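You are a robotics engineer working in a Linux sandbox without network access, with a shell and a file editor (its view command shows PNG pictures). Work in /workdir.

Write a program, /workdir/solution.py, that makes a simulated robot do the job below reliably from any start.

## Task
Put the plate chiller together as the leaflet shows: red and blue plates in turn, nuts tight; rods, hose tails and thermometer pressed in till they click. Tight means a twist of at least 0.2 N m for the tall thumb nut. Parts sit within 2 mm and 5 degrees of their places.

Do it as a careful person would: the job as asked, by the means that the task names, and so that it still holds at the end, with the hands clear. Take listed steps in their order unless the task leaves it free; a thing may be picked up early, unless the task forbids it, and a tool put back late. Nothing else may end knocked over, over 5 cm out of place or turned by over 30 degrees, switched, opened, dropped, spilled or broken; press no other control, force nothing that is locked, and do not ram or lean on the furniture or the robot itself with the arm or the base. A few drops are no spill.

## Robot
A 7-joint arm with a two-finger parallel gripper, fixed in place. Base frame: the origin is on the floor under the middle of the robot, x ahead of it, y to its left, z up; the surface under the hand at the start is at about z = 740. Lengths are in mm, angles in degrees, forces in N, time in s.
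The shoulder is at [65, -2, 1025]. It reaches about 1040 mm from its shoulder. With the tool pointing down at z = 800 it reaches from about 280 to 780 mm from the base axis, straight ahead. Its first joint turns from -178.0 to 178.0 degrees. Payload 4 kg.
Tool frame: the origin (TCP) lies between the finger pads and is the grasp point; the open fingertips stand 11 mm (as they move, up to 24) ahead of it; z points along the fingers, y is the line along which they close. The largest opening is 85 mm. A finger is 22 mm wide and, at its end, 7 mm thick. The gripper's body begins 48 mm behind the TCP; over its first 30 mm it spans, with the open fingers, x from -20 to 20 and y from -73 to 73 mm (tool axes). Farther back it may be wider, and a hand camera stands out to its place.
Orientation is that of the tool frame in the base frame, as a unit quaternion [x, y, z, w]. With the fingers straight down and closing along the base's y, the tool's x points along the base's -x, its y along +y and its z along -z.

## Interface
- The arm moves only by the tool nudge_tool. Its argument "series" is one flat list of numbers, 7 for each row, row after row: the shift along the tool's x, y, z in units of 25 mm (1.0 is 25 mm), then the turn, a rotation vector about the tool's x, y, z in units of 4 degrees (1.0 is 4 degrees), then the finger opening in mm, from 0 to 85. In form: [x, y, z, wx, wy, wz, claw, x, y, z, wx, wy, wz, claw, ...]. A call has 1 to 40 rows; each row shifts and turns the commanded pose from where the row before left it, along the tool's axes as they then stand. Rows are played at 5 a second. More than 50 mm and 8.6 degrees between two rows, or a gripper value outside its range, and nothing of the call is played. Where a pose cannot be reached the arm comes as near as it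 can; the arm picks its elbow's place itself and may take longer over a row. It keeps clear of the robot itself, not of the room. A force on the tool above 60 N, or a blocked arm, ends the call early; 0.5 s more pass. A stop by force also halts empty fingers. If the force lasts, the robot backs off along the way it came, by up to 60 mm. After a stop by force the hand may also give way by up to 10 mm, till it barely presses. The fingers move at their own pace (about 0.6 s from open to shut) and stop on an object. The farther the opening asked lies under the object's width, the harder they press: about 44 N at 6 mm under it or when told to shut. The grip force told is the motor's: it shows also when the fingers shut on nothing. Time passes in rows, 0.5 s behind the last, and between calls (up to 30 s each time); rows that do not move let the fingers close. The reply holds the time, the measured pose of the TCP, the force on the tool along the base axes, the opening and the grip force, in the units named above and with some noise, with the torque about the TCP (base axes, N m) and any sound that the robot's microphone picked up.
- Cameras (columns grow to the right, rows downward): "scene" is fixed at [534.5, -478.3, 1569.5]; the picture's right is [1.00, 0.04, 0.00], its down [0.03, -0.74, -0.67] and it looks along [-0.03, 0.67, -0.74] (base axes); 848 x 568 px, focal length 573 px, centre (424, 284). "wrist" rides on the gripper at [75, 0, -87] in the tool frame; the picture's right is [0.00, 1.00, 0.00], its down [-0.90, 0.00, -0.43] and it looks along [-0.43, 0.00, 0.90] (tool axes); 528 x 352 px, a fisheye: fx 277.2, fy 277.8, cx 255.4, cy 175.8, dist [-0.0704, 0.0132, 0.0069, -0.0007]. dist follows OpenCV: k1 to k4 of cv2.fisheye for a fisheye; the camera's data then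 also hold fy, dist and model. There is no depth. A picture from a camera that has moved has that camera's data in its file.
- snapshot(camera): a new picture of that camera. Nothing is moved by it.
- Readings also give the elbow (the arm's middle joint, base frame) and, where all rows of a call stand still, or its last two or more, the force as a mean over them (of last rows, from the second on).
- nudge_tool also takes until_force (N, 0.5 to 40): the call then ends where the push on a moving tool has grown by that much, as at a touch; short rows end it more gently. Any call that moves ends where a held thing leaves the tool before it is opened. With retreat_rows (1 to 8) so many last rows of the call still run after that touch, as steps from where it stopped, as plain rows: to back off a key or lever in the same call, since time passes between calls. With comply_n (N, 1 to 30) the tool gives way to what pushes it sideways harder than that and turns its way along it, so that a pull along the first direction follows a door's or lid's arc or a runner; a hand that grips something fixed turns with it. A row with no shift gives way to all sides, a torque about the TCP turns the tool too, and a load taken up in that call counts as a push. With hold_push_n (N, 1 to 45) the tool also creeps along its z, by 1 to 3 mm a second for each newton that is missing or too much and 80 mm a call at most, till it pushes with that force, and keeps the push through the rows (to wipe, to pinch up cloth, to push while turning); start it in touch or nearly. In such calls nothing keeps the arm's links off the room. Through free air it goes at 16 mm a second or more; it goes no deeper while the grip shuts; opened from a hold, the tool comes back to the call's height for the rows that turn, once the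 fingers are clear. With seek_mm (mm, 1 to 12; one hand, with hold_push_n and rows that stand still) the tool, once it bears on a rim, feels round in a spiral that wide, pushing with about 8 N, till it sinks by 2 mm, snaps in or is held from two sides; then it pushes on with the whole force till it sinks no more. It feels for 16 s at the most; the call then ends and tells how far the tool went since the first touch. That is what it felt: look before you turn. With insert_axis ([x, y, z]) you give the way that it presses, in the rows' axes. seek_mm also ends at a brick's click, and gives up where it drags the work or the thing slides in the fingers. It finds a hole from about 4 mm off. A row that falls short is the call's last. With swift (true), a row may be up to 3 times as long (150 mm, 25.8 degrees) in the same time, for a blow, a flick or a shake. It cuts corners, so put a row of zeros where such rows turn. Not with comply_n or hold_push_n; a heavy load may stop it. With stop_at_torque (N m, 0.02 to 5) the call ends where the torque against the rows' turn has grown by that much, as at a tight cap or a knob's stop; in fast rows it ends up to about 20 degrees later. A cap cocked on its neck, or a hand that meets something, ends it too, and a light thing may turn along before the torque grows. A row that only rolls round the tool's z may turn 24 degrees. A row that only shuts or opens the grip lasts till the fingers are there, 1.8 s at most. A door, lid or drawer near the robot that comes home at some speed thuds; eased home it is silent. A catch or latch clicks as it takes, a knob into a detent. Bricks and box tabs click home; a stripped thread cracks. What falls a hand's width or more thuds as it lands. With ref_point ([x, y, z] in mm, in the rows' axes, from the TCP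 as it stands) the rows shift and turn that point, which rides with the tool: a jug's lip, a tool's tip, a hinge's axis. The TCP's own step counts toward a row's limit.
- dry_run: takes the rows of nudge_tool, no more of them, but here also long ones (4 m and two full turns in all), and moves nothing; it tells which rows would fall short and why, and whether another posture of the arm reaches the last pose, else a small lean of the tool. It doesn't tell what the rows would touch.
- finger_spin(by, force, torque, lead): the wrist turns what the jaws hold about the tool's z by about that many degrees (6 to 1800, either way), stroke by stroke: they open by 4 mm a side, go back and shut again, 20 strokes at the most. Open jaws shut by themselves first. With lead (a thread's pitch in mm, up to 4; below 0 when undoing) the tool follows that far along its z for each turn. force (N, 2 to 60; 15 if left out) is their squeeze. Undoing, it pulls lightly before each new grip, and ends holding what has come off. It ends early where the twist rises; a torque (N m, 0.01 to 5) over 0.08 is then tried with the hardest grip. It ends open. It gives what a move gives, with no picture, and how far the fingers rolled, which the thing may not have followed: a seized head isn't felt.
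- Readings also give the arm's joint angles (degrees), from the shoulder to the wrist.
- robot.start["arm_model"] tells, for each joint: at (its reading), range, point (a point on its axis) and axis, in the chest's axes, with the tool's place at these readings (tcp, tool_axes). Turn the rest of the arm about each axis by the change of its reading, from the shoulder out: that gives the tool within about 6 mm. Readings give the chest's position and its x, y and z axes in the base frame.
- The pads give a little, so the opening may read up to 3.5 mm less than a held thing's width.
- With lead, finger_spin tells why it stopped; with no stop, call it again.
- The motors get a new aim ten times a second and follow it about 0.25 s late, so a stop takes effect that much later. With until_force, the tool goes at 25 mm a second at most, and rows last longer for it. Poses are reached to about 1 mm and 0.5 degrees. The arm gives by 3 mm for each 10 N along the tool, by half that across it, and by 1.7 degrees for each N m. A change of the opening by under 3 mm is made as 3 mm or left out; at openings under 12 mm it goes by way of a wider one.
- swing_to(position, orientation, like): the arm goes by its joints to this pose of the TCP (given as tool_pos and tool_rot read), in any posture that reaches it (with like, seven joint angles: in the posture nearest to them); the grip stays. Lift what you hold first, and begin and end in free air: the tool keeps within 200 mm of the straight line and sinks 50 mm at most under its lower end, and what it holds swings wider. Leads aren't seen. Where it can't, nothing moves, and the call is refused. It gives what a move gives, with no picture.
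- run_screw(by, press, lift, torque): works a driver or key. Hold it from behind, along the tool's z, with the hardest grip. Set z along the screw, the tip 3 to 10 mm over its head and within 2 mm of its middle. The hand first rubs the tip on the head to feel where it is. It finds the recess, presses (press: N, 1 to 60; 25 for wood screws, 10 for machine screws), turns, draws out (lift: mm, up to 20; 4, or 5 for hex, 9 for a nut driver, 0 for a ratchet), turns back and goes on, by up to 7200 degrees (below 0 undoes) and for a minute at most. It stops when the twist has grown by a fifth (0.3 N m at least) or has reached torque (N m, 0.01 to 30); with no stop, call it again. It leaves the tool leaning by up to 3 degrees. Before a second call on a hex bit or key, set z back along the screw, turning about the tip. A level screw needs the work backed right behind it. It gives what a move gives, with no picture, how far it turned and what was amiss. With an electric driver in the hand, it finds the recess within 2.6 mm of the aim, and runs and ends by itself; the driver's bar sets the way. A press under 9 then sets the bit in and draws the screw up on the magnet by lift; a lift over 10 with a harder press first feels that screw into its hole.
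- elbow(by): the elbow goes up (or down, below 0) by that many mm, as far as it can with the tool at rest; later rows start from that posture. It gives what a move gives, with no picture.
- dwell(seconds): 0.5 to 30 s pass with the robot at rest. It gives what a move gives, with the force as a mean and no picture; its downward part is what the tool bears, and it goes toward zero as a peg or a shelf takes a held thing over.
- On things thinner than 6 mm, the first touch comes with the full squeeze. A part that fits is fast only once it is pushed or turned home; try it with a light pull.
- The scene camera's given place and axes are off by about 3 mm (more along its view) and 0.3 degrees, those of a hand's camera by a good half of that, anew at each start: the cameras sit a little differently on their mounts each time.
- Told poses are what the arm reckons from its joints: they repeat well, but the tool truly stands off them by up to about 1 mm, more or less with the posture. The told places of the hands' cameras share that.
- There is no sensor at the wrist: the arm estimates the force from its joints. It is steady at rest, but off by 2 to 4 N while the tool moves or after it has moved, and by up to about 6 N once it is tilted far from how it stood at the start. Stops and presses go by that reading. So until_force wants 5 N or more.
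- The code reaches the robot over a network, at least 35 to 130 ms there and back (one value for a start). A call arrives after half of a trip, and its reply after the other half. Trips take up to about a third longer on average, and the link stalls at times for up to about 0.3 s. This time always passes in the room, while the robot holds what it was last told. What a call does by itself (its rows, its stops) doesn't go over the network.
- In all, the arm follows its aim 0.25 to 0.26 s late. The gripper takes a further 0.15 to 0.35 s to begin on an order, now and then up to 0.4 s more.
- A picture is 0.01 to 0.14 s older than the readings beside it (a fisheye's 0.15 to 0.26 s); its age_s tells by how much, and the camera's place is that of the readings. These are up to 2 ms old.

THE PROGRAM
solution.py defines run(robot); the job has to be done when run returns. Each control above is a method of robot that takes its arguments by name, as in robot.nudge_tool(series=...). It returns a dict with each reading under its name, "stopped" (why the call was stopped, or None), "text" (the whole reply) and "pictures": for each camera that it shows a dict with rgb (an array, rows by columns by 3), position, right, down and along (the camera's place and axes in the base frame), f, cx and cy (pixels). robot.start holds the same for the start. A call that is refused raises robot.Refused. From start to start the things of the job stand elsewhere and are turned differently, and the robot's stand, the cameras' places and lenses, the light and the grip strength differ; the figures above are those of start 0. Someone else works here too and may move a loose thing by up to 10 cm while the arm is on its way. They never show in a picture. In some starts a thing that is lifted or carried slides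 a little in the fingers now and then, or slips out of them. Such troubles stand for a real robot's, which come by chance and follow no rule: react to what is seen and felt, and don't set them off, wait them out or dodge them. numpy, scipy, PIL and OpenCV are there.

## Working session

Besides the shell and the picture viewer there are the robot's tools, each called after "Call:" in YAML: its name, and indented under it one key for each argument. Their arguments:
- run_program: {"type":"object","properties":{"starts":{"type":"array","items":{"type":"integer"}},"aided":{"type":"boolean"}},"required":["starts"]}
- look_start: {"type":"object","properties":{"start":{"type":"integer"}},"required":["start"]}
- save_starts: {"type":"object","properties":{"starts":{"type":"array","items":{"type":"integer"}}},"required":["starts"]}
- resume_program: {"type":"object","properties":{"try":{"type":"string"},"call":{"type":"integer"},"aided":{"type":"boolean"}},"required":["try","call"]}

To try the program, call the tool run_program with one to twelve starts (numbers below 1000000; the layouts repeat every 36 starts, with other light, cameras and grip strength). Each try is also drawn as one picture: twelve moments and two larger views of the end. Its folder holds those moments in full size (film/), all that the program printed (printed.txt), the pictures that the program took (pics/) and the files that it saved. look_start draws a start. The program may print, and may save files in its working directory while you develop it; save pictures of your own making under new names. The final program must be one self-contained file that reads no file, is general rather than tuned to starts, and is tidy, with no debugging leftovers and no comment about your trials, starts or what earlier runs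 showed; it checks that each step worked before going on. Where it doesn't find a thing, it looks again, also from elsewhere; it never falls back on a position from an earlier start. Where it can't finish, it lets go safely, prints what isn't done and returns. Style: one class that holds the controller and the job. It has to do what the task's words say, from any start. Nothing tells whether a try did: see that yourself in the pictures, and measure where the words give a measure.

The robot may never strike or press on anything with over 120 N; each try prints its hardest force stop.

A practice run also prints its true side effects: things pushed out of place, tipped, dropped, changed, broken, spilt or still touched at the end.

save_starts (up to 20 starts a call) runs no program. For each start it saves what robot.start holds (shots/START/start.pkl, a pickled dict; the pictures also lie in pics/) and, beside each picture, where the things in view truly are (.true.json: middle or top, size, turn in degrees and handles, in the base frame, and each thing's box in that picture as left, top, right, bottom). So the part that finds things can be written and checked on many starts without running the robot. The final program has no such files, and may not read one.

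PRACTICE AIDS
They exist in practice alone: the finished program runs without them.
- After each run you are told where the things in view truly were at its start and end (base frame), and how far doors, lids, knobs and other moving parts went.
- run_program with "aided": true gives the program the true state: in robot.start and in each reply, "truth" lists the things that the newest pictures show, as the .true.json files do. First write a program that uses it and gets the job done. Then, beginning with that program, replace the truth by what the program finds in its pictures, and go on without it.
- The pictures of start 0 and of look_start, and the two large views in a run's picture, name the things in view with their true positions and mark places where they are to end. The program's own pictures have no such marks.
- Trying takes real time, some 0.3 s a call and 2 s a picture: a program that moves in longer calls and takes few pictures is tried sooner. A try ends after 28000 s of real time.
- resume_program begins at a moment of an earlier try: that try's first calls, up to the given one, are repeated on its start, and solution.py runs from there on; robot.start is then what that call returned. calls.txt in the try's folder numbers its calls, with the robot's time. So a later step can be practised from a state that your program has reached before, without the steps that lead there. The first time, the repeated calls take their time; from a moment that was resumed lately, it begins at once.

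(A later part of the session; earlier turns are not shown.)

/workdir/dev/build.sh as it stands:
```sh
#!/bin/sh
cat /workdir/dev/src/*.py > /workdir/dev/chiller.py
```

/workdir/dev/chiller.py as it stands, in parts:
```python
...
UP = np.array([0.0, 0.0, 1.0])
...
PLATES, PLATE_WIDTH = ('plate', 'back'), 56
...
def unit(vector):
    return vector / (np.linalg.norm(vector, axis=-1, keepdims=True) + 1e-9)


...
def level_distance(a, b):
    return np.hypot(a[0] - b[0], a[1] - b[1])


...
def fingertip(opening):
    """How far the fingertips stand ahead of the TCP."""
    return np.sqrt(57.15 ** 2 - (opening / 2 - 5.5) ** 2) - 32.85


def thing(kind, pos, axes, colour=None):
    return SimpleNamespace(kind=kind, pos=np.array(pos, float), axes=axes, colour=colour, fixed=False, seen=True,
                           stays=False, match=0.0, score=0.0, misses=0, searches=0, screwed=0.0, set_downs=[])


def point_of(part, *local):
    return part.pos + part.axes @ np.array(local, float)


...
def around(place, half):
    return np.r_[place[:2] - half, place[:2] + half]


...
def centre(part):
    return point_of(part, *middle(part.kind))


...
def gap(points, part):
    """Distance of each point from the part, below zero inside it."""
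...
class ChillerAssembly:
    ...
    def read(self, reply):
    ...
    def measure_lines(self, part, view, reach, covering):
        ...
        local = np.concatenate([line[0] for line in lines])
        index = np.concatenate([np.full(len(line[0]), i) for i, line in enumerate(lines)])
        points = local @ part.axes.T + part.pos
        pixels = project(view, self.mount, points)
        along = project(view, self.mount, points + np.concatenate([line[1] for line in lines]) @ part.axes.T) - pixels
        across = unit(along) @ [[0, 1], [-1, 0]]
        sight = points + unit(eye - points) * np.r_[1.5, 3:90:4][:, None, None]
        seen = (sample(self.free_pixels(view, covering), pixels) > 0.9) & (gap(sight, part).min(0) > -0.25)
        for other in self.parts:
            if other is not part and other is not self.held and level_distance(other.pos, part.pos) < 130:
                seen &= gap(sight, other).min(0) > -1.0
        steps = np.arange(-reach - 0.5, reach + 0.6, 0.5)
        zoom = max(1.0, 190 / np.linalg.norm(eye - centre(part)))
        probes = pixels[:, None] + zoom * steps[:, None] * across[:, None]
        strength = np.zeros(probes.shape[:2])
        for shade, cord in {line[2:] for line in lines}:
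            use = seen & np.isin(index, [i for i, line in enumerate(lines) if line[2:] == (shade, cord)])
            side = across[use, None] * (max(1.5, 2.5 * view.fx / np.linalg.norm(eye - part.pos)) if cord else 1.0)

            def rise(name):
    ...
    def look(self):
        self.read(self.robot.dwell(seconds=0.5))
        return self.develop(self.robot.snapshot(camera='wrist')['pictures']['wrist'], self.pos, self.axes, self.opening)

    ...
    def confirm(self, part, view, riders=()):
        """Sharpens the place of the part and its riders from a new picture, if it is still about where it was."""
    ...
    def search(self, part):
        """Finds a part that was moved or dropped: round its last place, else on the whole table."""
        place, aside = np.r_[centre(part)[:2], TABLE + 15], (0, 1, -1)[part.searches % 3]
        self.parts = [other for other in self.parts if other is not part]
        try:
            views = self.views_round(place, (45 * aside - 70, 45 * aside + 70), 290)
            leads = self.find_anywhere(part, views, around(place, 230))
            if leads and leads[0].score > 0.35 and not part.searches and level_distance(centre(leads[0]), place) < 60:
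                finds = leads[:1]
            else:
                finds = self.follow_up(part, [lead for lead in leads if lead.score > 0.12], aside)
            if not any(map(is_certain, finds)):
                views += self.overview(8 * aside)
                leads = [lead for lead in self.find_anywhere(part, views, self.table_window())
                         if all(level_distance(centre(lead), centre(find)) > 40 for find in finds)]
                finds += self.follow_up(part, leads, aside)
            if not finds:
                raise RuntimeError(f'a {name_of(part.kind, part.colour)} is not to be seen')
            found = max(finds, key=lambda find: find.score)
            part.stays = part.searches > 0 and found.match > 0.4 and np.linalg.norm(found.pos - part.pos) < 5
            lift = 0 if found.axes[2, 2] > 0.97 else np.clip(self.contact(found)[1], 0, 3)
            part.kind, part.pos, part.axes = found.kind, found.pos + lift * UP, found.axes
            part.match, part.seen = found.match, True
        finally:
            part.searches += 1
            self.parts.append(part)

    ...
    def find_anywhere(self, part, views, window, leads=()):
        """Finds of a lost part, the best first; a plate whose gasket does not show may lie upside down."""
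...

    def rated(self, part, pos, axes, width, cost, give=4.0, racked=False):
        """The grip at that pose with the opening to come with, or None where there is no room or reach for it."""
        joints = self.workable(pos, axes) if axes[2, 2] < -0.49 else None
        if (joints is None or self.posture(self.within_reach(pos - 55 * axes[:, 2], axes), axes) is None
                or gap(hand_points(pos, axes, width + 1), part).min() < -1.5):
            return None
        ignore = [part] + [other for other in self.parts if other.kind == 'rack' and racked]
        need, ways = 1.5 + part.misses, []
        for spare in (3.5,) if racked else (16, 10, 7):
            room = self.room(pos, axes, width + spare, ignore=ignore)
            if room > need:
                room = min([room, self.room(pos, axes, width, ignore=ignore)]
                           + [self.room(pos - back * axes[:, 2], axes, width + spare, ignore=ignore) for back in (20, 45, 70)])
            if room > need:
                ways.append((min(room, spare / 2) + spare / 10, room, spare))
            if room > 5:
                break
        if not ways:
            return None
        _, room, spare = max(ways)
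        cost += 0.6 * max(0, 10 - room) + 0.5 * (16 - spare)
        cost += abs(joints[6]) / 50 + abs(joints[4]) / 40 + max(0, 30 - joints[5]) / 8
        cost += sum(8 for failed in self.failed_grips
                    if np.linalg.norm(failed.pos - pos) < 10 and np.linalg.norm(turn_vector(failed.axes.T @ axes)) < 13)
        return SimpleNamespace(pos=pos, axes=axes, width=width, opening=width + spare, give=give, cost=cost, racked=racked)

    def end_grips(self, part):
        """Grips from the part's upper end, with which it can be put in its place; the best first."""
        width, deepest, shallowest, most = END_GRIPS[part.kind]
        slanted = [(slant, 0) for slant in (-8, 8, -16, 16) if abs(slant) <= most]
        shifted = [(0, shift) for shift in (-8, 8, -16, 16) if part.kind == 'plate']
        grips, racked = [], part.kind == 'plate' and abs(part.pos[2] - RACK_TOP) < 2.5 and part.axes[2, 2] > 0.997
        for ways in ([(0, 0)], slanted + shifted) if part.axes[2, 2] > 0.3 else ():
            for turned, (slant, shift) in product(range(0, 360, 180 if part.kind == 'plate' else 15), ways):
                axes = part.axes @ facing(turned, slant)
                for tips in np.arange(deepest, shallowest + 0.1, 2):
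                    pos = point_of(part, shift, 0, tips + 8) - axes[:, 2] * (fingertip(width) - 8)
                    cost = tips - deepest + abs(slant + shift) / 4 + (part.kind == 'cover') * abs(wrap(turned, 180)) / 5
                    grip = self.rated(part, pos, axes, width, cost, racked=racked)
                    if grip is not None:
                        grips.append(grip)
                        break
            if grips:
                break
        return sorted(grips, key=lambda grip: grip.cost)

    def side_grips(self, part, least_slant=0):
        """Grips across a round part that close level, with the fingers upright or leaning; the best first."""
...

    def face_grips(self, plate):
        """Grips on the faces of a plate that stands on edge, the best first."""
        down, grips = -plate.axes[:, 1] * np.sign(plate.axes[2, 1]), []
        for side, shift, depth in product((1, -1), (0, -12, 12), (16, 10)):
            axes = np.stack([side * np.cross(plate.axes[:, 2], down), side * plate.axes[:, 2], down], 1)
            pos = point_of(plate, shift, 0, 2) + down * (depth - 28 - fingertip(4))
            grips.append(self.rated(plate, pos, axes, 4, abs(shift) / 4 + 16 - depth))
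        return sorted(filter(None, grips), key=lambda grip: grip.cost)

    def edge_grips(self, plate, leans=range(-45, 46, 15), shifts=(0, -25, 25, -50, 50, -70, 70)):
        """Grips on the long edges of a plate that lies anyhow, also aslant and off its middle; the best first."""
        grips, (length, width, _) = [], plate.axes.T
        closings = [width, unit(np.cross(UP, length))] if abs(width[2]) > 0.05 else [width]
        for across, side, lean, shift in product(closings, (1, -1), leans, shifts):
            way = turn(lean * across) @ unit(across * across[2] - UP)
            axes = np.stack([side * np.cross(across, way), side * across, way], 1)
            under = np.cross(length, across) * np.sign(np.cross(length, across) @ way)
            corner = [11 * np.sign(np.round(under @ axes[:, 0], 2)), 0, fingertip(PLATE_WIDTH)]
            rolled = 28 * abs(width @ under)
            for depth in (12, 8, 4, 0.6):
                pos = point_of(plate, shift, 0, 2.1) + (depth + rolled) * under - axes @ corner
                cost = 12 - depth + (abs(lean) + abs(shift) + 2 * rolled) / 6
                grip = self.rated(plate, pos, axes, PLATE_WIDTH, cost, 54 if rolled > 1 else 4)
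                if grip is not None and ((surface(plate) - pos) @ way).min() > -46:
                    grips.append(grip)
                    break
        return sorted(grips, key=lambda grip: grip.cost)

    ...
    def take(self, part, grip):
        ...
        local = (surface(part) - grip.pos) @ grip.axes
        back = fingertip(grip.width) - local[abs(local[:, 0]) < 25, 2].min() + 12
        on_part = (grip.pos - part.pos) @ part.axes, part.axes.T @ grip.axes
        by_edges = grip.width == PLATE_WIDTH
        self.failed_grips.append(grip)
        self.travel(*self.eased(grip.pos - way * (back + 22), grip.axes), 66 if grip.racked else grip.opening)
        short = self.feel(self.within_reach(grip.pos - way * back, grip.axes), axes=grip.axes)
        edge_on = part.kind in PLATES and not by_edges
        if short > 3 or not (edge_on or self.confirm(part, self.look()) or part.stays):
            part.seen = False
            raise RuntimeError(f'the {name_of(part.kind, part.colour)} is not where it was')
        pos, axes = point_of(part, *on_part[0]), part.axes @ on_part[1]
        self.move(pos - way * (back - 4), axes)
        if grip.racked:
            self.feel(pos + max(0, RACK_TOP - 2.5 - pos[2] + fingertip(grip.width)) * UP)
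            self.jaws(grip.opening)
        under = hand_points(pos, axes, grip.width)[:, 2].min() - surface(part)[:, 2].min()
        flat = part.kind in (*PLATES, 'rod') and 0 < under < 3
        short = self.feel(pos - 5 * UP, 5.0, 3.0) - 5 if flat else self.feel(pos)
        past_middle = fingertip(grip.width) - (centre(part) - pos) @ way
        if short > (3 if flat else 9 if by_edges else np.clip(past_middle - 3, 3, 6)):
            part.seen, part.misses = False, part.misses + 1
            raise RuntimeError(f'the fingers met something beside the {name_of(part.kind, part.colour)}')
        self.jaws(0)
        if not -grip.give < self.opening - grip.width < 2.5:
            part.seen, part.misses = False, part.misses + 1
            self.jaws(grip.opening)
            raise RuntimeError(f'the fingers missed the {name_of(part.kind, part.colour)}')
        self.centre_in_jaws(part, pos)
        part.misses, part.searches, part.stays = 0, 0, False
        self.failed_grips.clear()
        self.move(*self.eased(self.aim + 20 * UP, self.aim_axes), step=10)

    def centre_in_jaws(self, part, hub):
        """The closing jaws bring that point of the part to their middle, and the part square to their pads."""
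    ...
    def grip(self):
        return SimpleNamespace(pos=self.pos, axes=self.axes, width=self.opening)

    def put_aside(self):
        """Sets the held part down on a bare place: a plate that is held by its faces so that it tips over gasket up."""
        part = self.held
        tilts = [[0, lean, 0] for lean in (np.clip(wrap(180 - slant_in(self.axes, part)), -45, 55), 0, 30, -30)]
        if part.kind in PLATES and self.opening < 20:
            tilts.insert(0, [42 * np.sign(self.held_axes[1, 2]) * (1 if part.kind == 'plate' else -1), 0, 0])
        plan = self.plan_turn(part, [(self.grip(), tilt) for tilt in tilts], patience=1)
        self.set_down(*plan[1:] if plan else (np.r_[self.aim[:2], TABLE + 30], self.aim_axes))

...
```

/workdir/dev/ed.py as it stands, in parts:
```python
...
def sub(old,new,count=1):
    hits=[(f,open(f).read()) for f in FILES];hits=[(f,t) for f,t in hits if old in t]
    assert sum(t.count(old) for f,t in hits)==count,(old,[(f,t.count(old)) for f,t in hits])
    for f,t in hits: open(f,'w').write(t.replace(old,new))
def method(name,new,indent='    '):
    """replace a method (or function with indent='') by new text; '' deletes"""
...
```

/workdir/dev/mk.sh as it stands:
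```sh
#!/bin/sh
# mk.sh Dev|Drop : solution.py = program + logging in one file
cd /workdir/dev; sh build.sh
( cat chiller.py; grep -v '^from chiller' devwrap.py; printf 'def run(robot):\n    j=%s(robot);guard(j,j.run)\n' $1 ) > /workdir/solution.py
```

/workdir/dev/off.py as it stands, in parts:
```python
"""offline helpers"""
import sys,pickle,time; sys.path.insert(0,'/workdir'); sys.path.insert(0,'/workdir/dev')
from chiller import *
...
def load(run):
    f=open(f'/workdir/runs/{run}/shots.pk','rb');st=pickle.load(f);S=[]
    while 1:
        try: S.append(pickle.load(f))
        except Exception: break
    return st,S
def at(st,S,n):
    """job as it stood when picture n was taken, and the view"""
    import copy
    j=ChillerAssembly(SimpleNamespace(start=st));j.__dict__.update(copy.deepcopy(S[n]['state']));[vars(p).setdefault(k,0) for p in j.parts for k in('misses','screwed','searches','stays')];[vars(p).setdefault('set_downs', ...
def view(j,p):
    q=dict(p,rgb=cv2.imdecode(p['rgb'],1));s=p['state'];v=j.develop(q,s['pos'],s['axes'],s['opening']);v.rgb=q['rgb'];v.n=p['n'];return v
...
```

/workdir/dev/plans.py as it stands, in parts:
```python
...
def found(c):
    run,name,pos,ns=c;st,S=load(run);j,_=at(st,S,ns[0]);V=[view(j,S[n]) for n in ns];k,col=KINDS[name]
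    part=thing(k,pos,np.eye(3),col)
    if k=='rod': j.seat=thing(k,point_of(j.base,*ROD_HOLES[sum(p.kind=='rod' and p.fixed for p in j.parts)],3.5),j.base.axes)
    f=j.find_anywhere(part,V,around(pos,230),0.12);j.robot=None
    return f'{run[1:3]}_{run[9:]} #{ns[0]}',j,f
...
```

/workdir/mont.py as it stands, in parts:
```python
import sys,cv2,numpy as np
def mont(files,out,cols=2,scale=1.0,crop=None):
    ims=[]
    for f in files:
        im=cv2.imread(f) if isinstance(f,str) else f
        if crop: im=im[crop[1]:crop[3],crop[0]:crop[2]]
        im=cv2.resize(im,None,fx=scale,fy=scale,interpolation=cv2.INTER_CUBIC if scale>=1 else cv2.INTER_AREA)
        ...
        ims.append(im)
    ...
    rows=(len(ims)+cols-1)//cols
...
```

View /workdir/v/a.png

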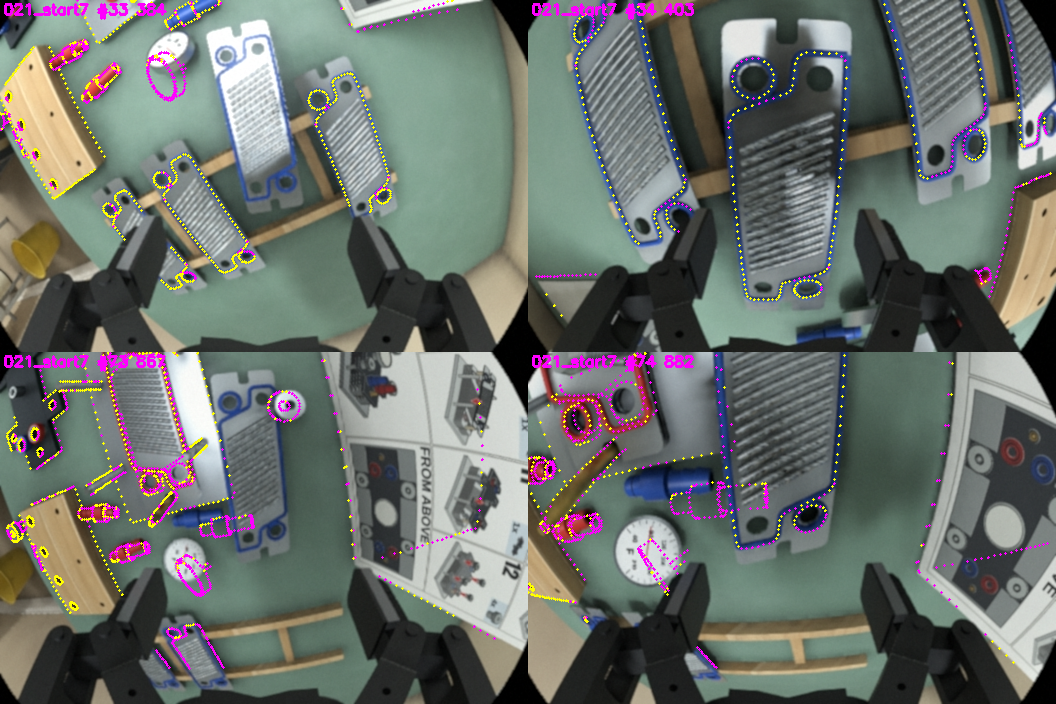

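```bash
cd /workdir/dev; cat ed.py; cat > /tmp/e.py <<'E'
import sys; sys.path.insert(0,'/workdir/dev')
from ed import *
sub("def rated(self, part, pos, axes, width, cost, give=4.0, racked=False):","def rated(self, part, pos, axes, width, cost, give=4.0, racked=False, bite=0.0):")
sub("        return SimpleNamespace(pos=pos, axes=axes, width=width, opening=width + spare, give=give, cost=cost, racked=racked)",
"        return SimpleNamespace(pos=pos, axes=axes, width=width, opening=width + spare, cost=cost, give=give, racked=racked,\n                               bite=bite)")
sub("grip = self.rated(part, pos, axes, width, cost, racked=racked)","grip = self.rated(part, pos, axes, width, cost, racked=racked, bite=-tips)")
sub("""            if grips:
                break
        return sorted(grips, key=lambda grip: grip.cost)

    def side_grips""","""            if any(part.kind != 'plate' or grip.bite > 2 for grip in grips):
                break
        return sorted(grips, key=lambda grip: grip.cost)

    def side_grips""")
sub("grip = self.rated(plate, pos, axes, PLATE_WIDTH, cost, 54 if rolled > 1 else 4)","grip = self.rated(plate, pos, axes, PLATE_WIDTH, cost, 55 if rolled > 1 else 4, bite=depth - 2.1)")
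method('face_grips','''
def face_grips(self, plate):
    """Grips on the faces of a plate that stands on edge or leans steeply, which set it upright; the best first."""
    up, across = plate.axes[:, 1] * np.sign(plate.axes[2, 1]), unit(np.cross(UP, plate.axes[:, 0]))
    down, grips = np.cross(across, plate.axes[:, 0]), []
    for side, shift, depth in product((1, -1), (0, -12, 12, -24, 24), (18, 13, 8)) if up @ down < -0.35 else ():
        axes = np.stack([side * np.cross(across, down), side * across, down], 1)
        slope = min(depth / -(up @ down), 40)
        width = 4 + slope * abs(up @ across)
        pos = point_of(plate, shift, 0, 2) + (28 - slope / 2) * up - down * (slope / 2 * (up @ down) + fingertip(width))
        grips.append(self.rated(plate, pos, axes, width, abs(shift) / 4 + 18 - depth, width - 1))
    return sorted(filter(None, grips), key=lambda grip: grip.cost)
''',4)
sub("if short > 3 or not (edge_on or self.confirm(part, self.look()) or part.stays):","if short > 3 or not (self.confirm(part, self.look()) or edge_on or part.stays):")
sub("flat = part.kind in (*PLATES, 'rod') and 0 < under < 3","flat = grip.bite < 2 if by_edges else part.kind == 'rod' and 0 < under < 3")
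sub("if short > (3 if flat else 9 if by_edges else np.clip(past_middle - 3, 3, 6)):","if short > (3 if flat else grip.bite + 1 if by_edges else np.clip(past_middle - 3, 3, 6)):")
sub("tilts.insert(0, [42 * np.sign(self.held_axes[1, 2]) * (1 if part.kind == 'plate' else -1), 0, 0])","tilts.insert(0, [np.sign(self.held_axes[1, 2]) * (-42 if part.kind == 'plate' else 42), 0, 0])")
sub("""            part.stays = part.searches > 0""","""            for other in self.parts:
                if other.kind == found.kind == 'plate' and not other.fixed and gap(centre(found), other) < 0:
                    other.pos, other.axes, other.seen = part.pos, part.axes, False
            part.stays = part.searches > 0""")
E
python3 /tmp/e.py; sh build.sh; cat > /tmp/t.py <<'E'
from off import *
st,S=load('021_start1')
j,_=at(st,S,28)
p=min((p for p in j.parts if p.kind=='plate' and not p.fixed),key=lambda p:level_distance(p.pos,j.base.pos)) if 0 else None
j,_=at(st,S,len(S)-1)
p=min((p for p in j.parts if p.kind=='plate' and not p.fixed),key=lambda p:level_distance(p.pos,j.base.pos))
print(p.pos,p.axes)
G=j.face_grips(p);print([(g.pos,round(g.width),g.opening,round(g.cost)) for g in G[:4]],len(j.edge_grips(p)))
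g=G[0];j.pos,j.axes,j.opening=g.pos,g.axes,3;j.centre_in_jaws(p,g.pos);print(j.held_at,j.held_axes)
def sd(pos,axes):
    print(pos,axes,'normal',(axes@j.held_axes)[:,2].round(2))
j.set_down=sd;j.put_aside()
st,S=load('021_start7');j,_=at(st,S,34)
p=min((p for p in j.parts if p.kind=='plate' and not p.fixed),key=lambda p:level_distance(p.pos,(716,208)))
print([(g.pos,g.bite,g.opening,round(g.cost)) for g in j.end_grips(p)[:4]])
E
PYTHONPATH=. python3 /tmp/t.py
```

```text
"""small editing helpers for the source pieces"""
import glob,re
FILES=sorted(glob.glob('/workdir/dev/src/*.py'))
def sub(old,new,count=1):
    hits=[(f,open(f).read()) for f in FILES];hits=[(f,t) for f,t in hits if old in t]
    assert sum(t.count(old) for f,t in hits)==count,(old,[(f,t.count(old)) for f,t in hits])
    for f,t in hits: open(f,'w').write(t.replace(old,new))
def method(name,new,indent='    '):
    """replace a method (or function with indent='') by new text; '' deletes"""
    for f in FILES:
        t=open(f).read();m=re.search(r'^%sdef %s\(.*?(?=^\n*(%s\S|\S)|\Z)'%(indent,name,indent),t,re.S|re.M)
        if m:
            s=m.start();rest=t[s:].split('\n');n=1
            while n<len(rest) and (rest[n]=='' or rest[n].startswith(indent+' ')): n+=1
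            while rest[n-1]=='': n-=1
            tail=rest[n:]
            if not new.strip():
                while tail and tail[0]=='' and len(tail)>1: tail=tail[1:]
            open(f,'w').write(t[:s]+(new.strip('\n')+'\n' if new.strip() else '')+'\n'.join(tail));return
    raise KeyError(name)Traceback (most recent call last):
  File "/tmp/e.py", line 17, in <module>
    method('face_grips','''
    ~~~~~~^^^^^^^^^^^^^^^^^
    def face_grips(self, plate):
    ^^^^^^^^^^^^^^^^^^^^^^^^^^^^
    ...<9 lines>...
        return sorted(filter(None, grips), key=lambda grip: grip.cost)
        ^^^^^^^^^^^^^^^^^^^^^^^^^^^^^^^^^^^^^^^^^^^^^^^^^^^^^^^^^^^^^^
    ''',4)
    ^^^^^^
  File "/workdir/dev/ed.py", line 20, in method
    raise KeyError(name)
KeyError: 'face_grips'
Traceback (most recent call last):
  File "/tmp/t.py", line 1, in <module>
    from off import *
  File "/workdir/dev/off.py", line 3, in <module>
    from chiller import *
  File "/workdir/dev/chiller.py", line 7, in <module>
    import cv2
ModuleNotFoundError: No module named 'cv2'
```

```bash
cd /workdir/dev; python3 - <<'E'
t=open('/tmp/e.py').read()
a=t.index('sub("def rated');b=t.index("method('face_grips'")
t=t[:a]+t[b:]
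t=t.replace("method('face_grips','''","import textwrap\nmethod('face_grips',textwrap.indent('''").replace("''',4)","''','    '))")
open('/tmp/e.py','w').write(t)
E
python3 /tmp/e.py; sh build.sh; cp /tmp/t.py ./_t.py; python3 _t.py
```

```text
[165.2 606.9 754. ] [[-0.7 -0.7  0. ]
 [ 0.7 -0.7  0. ]
 [ 0.   0.   1. ]]
[] 45Traceback (most recent call last):
  File "/workdir/dev/_t.py", line 9, in <module>
    g=G[0];j.pos,j.axes,j.opening=g.pos,g.axes,3;j.centre_in_jaws(p,g.pos);print(j.held_at,j.held_axes)
      ~^^^
IndexError: list index out of range
```

```bash
cd /workdir/dev; cat > _t.py <<'E'
from off import *
st,S=load('021_start1')
j,_=at(st,S,27);V=[view(j,S[i]) for i in (25,26,27)]
p=thing('plate',[402,389,850],np.eye(3),'blue')
p=j.find_anywhere(p,V,around(p.pos,150))[0];j.parts.append(p)
print(p.pos,p.axes)
G=j.face_grips(p);print([(g.pos,round(g.width),g.opening,round(g.cost)) for g in G[:4]],len(j.edge_grips(p)))
g=G[0];j.pos,j.axes,j.opening=g.pos,g.axes,3;j.centre_in_jaws(p,g.pos);print(j.held_at,j.held_axes)
def sd(pos,axes):
    print(pos,axes,'normal',(axes@j.held_axes)[:,2].round(2))
j.set_down=sd;j.put_aside()
st,S=load('021_start7');j,_=at(st,S,34)
p=min((p for p in j.parts if p.kind=='plate' and not p.fixed),key=lambda p:level_distance(p.pos,(716,208)))
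print([(g.pos,g.bite,g.opening,round(g.cost)) for g in j.end_grips(p)[:4]])
E
python3 _t.py
```

```text
[416.9 379.9 778.2] [[ 0.9  0.3  0.3]
 [-0.5  0.7  0.6]
 [-0.  -0.7  0.7]]
[(array([402.1, 376.9, 804.7]), 23, np.float64(39.39710360739164), 7), (array([402.1, 376.9, 804.7]), 23, np.float64(39.39710360739164), 8), (array([391.4, 382.4, 804.8]), 23, np.float64(39.39710360739164), 8), (array([391.4, 382.4, 804.8]), 23, np.float64(39.39710360739164), 9)] 0
[12.  13.  24.9] [[ 1.  0. -0.]
 [ 0.  0. -1.]
 [-0.  1.  0.]]
[282.9 514.6 788. ] [[-0.5 -0.7  0.6]
 [-0.9  0.3 -0.3]
 [ 0.  -0.7 -0.7]] normal [ 0.7 -0.3  0.7]
[(array([711.2, 216.4, 764. ]), np.float64(7.5), 63, 17), (array([711.2, 216.4, 764. ]), np.float64(7.5), 63, 17), (array([707.2, 223.2, 763.1]), np.float64(7.5), 66, 18), (array([707.2, 223.2, 763.1]), np.float64(7.5), 66, 18)]
```

```bash
cd /workdir/dev; cat > /tmp/e.py <<'E'
import sys; sys.path.insert(0,'/workdir/dev')
from ed import *
sub("        self.centre_in_jaws(part, pos)\n","        self.centre_in_jaws(part, pos + (fingertip(grip.width) - 8) * axes[:, 2])\n")
E
python3 /tmp/e.py; sh build.sh; sed -i 's/j.centre_in_jaws(p,g.pos)/j.centre_in_jaws(p,g.pos+15*g.axes[:,2])/' _t.py; python3 _t.py | sed -n 5,12p; cd ..; sh dev/mk.sh Dev; python3 -c "import solution"; rm -rf dev/src_022; cp -r dev/src dev/src_022
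```

```text
[12.   2.  29.7] [[ 1.  0. -0.]
 [ 0.  0. -1.]
 [-0.  1.  0.]]
[272.8 519.8 784.2] [[-0.5 -0.7  0.6]
 [-0.9  0.3 -0.3]
 [ 0.  -0.7 -0.7]] normal [ 0.7 -0.3  0.7]
[(array([711.2, 216.4, 764. ]), np.float64(7.5), 63, 17), (array([711.2, 216.4, 764. ]), np.float64(7.5), 63, 17), (array([707.2, 223.2, 763.1]), np.float64(7.5), 66, 18), (array([707.2, 223.2, 763.1]), np.float64(7.5), 66, 18)]
```

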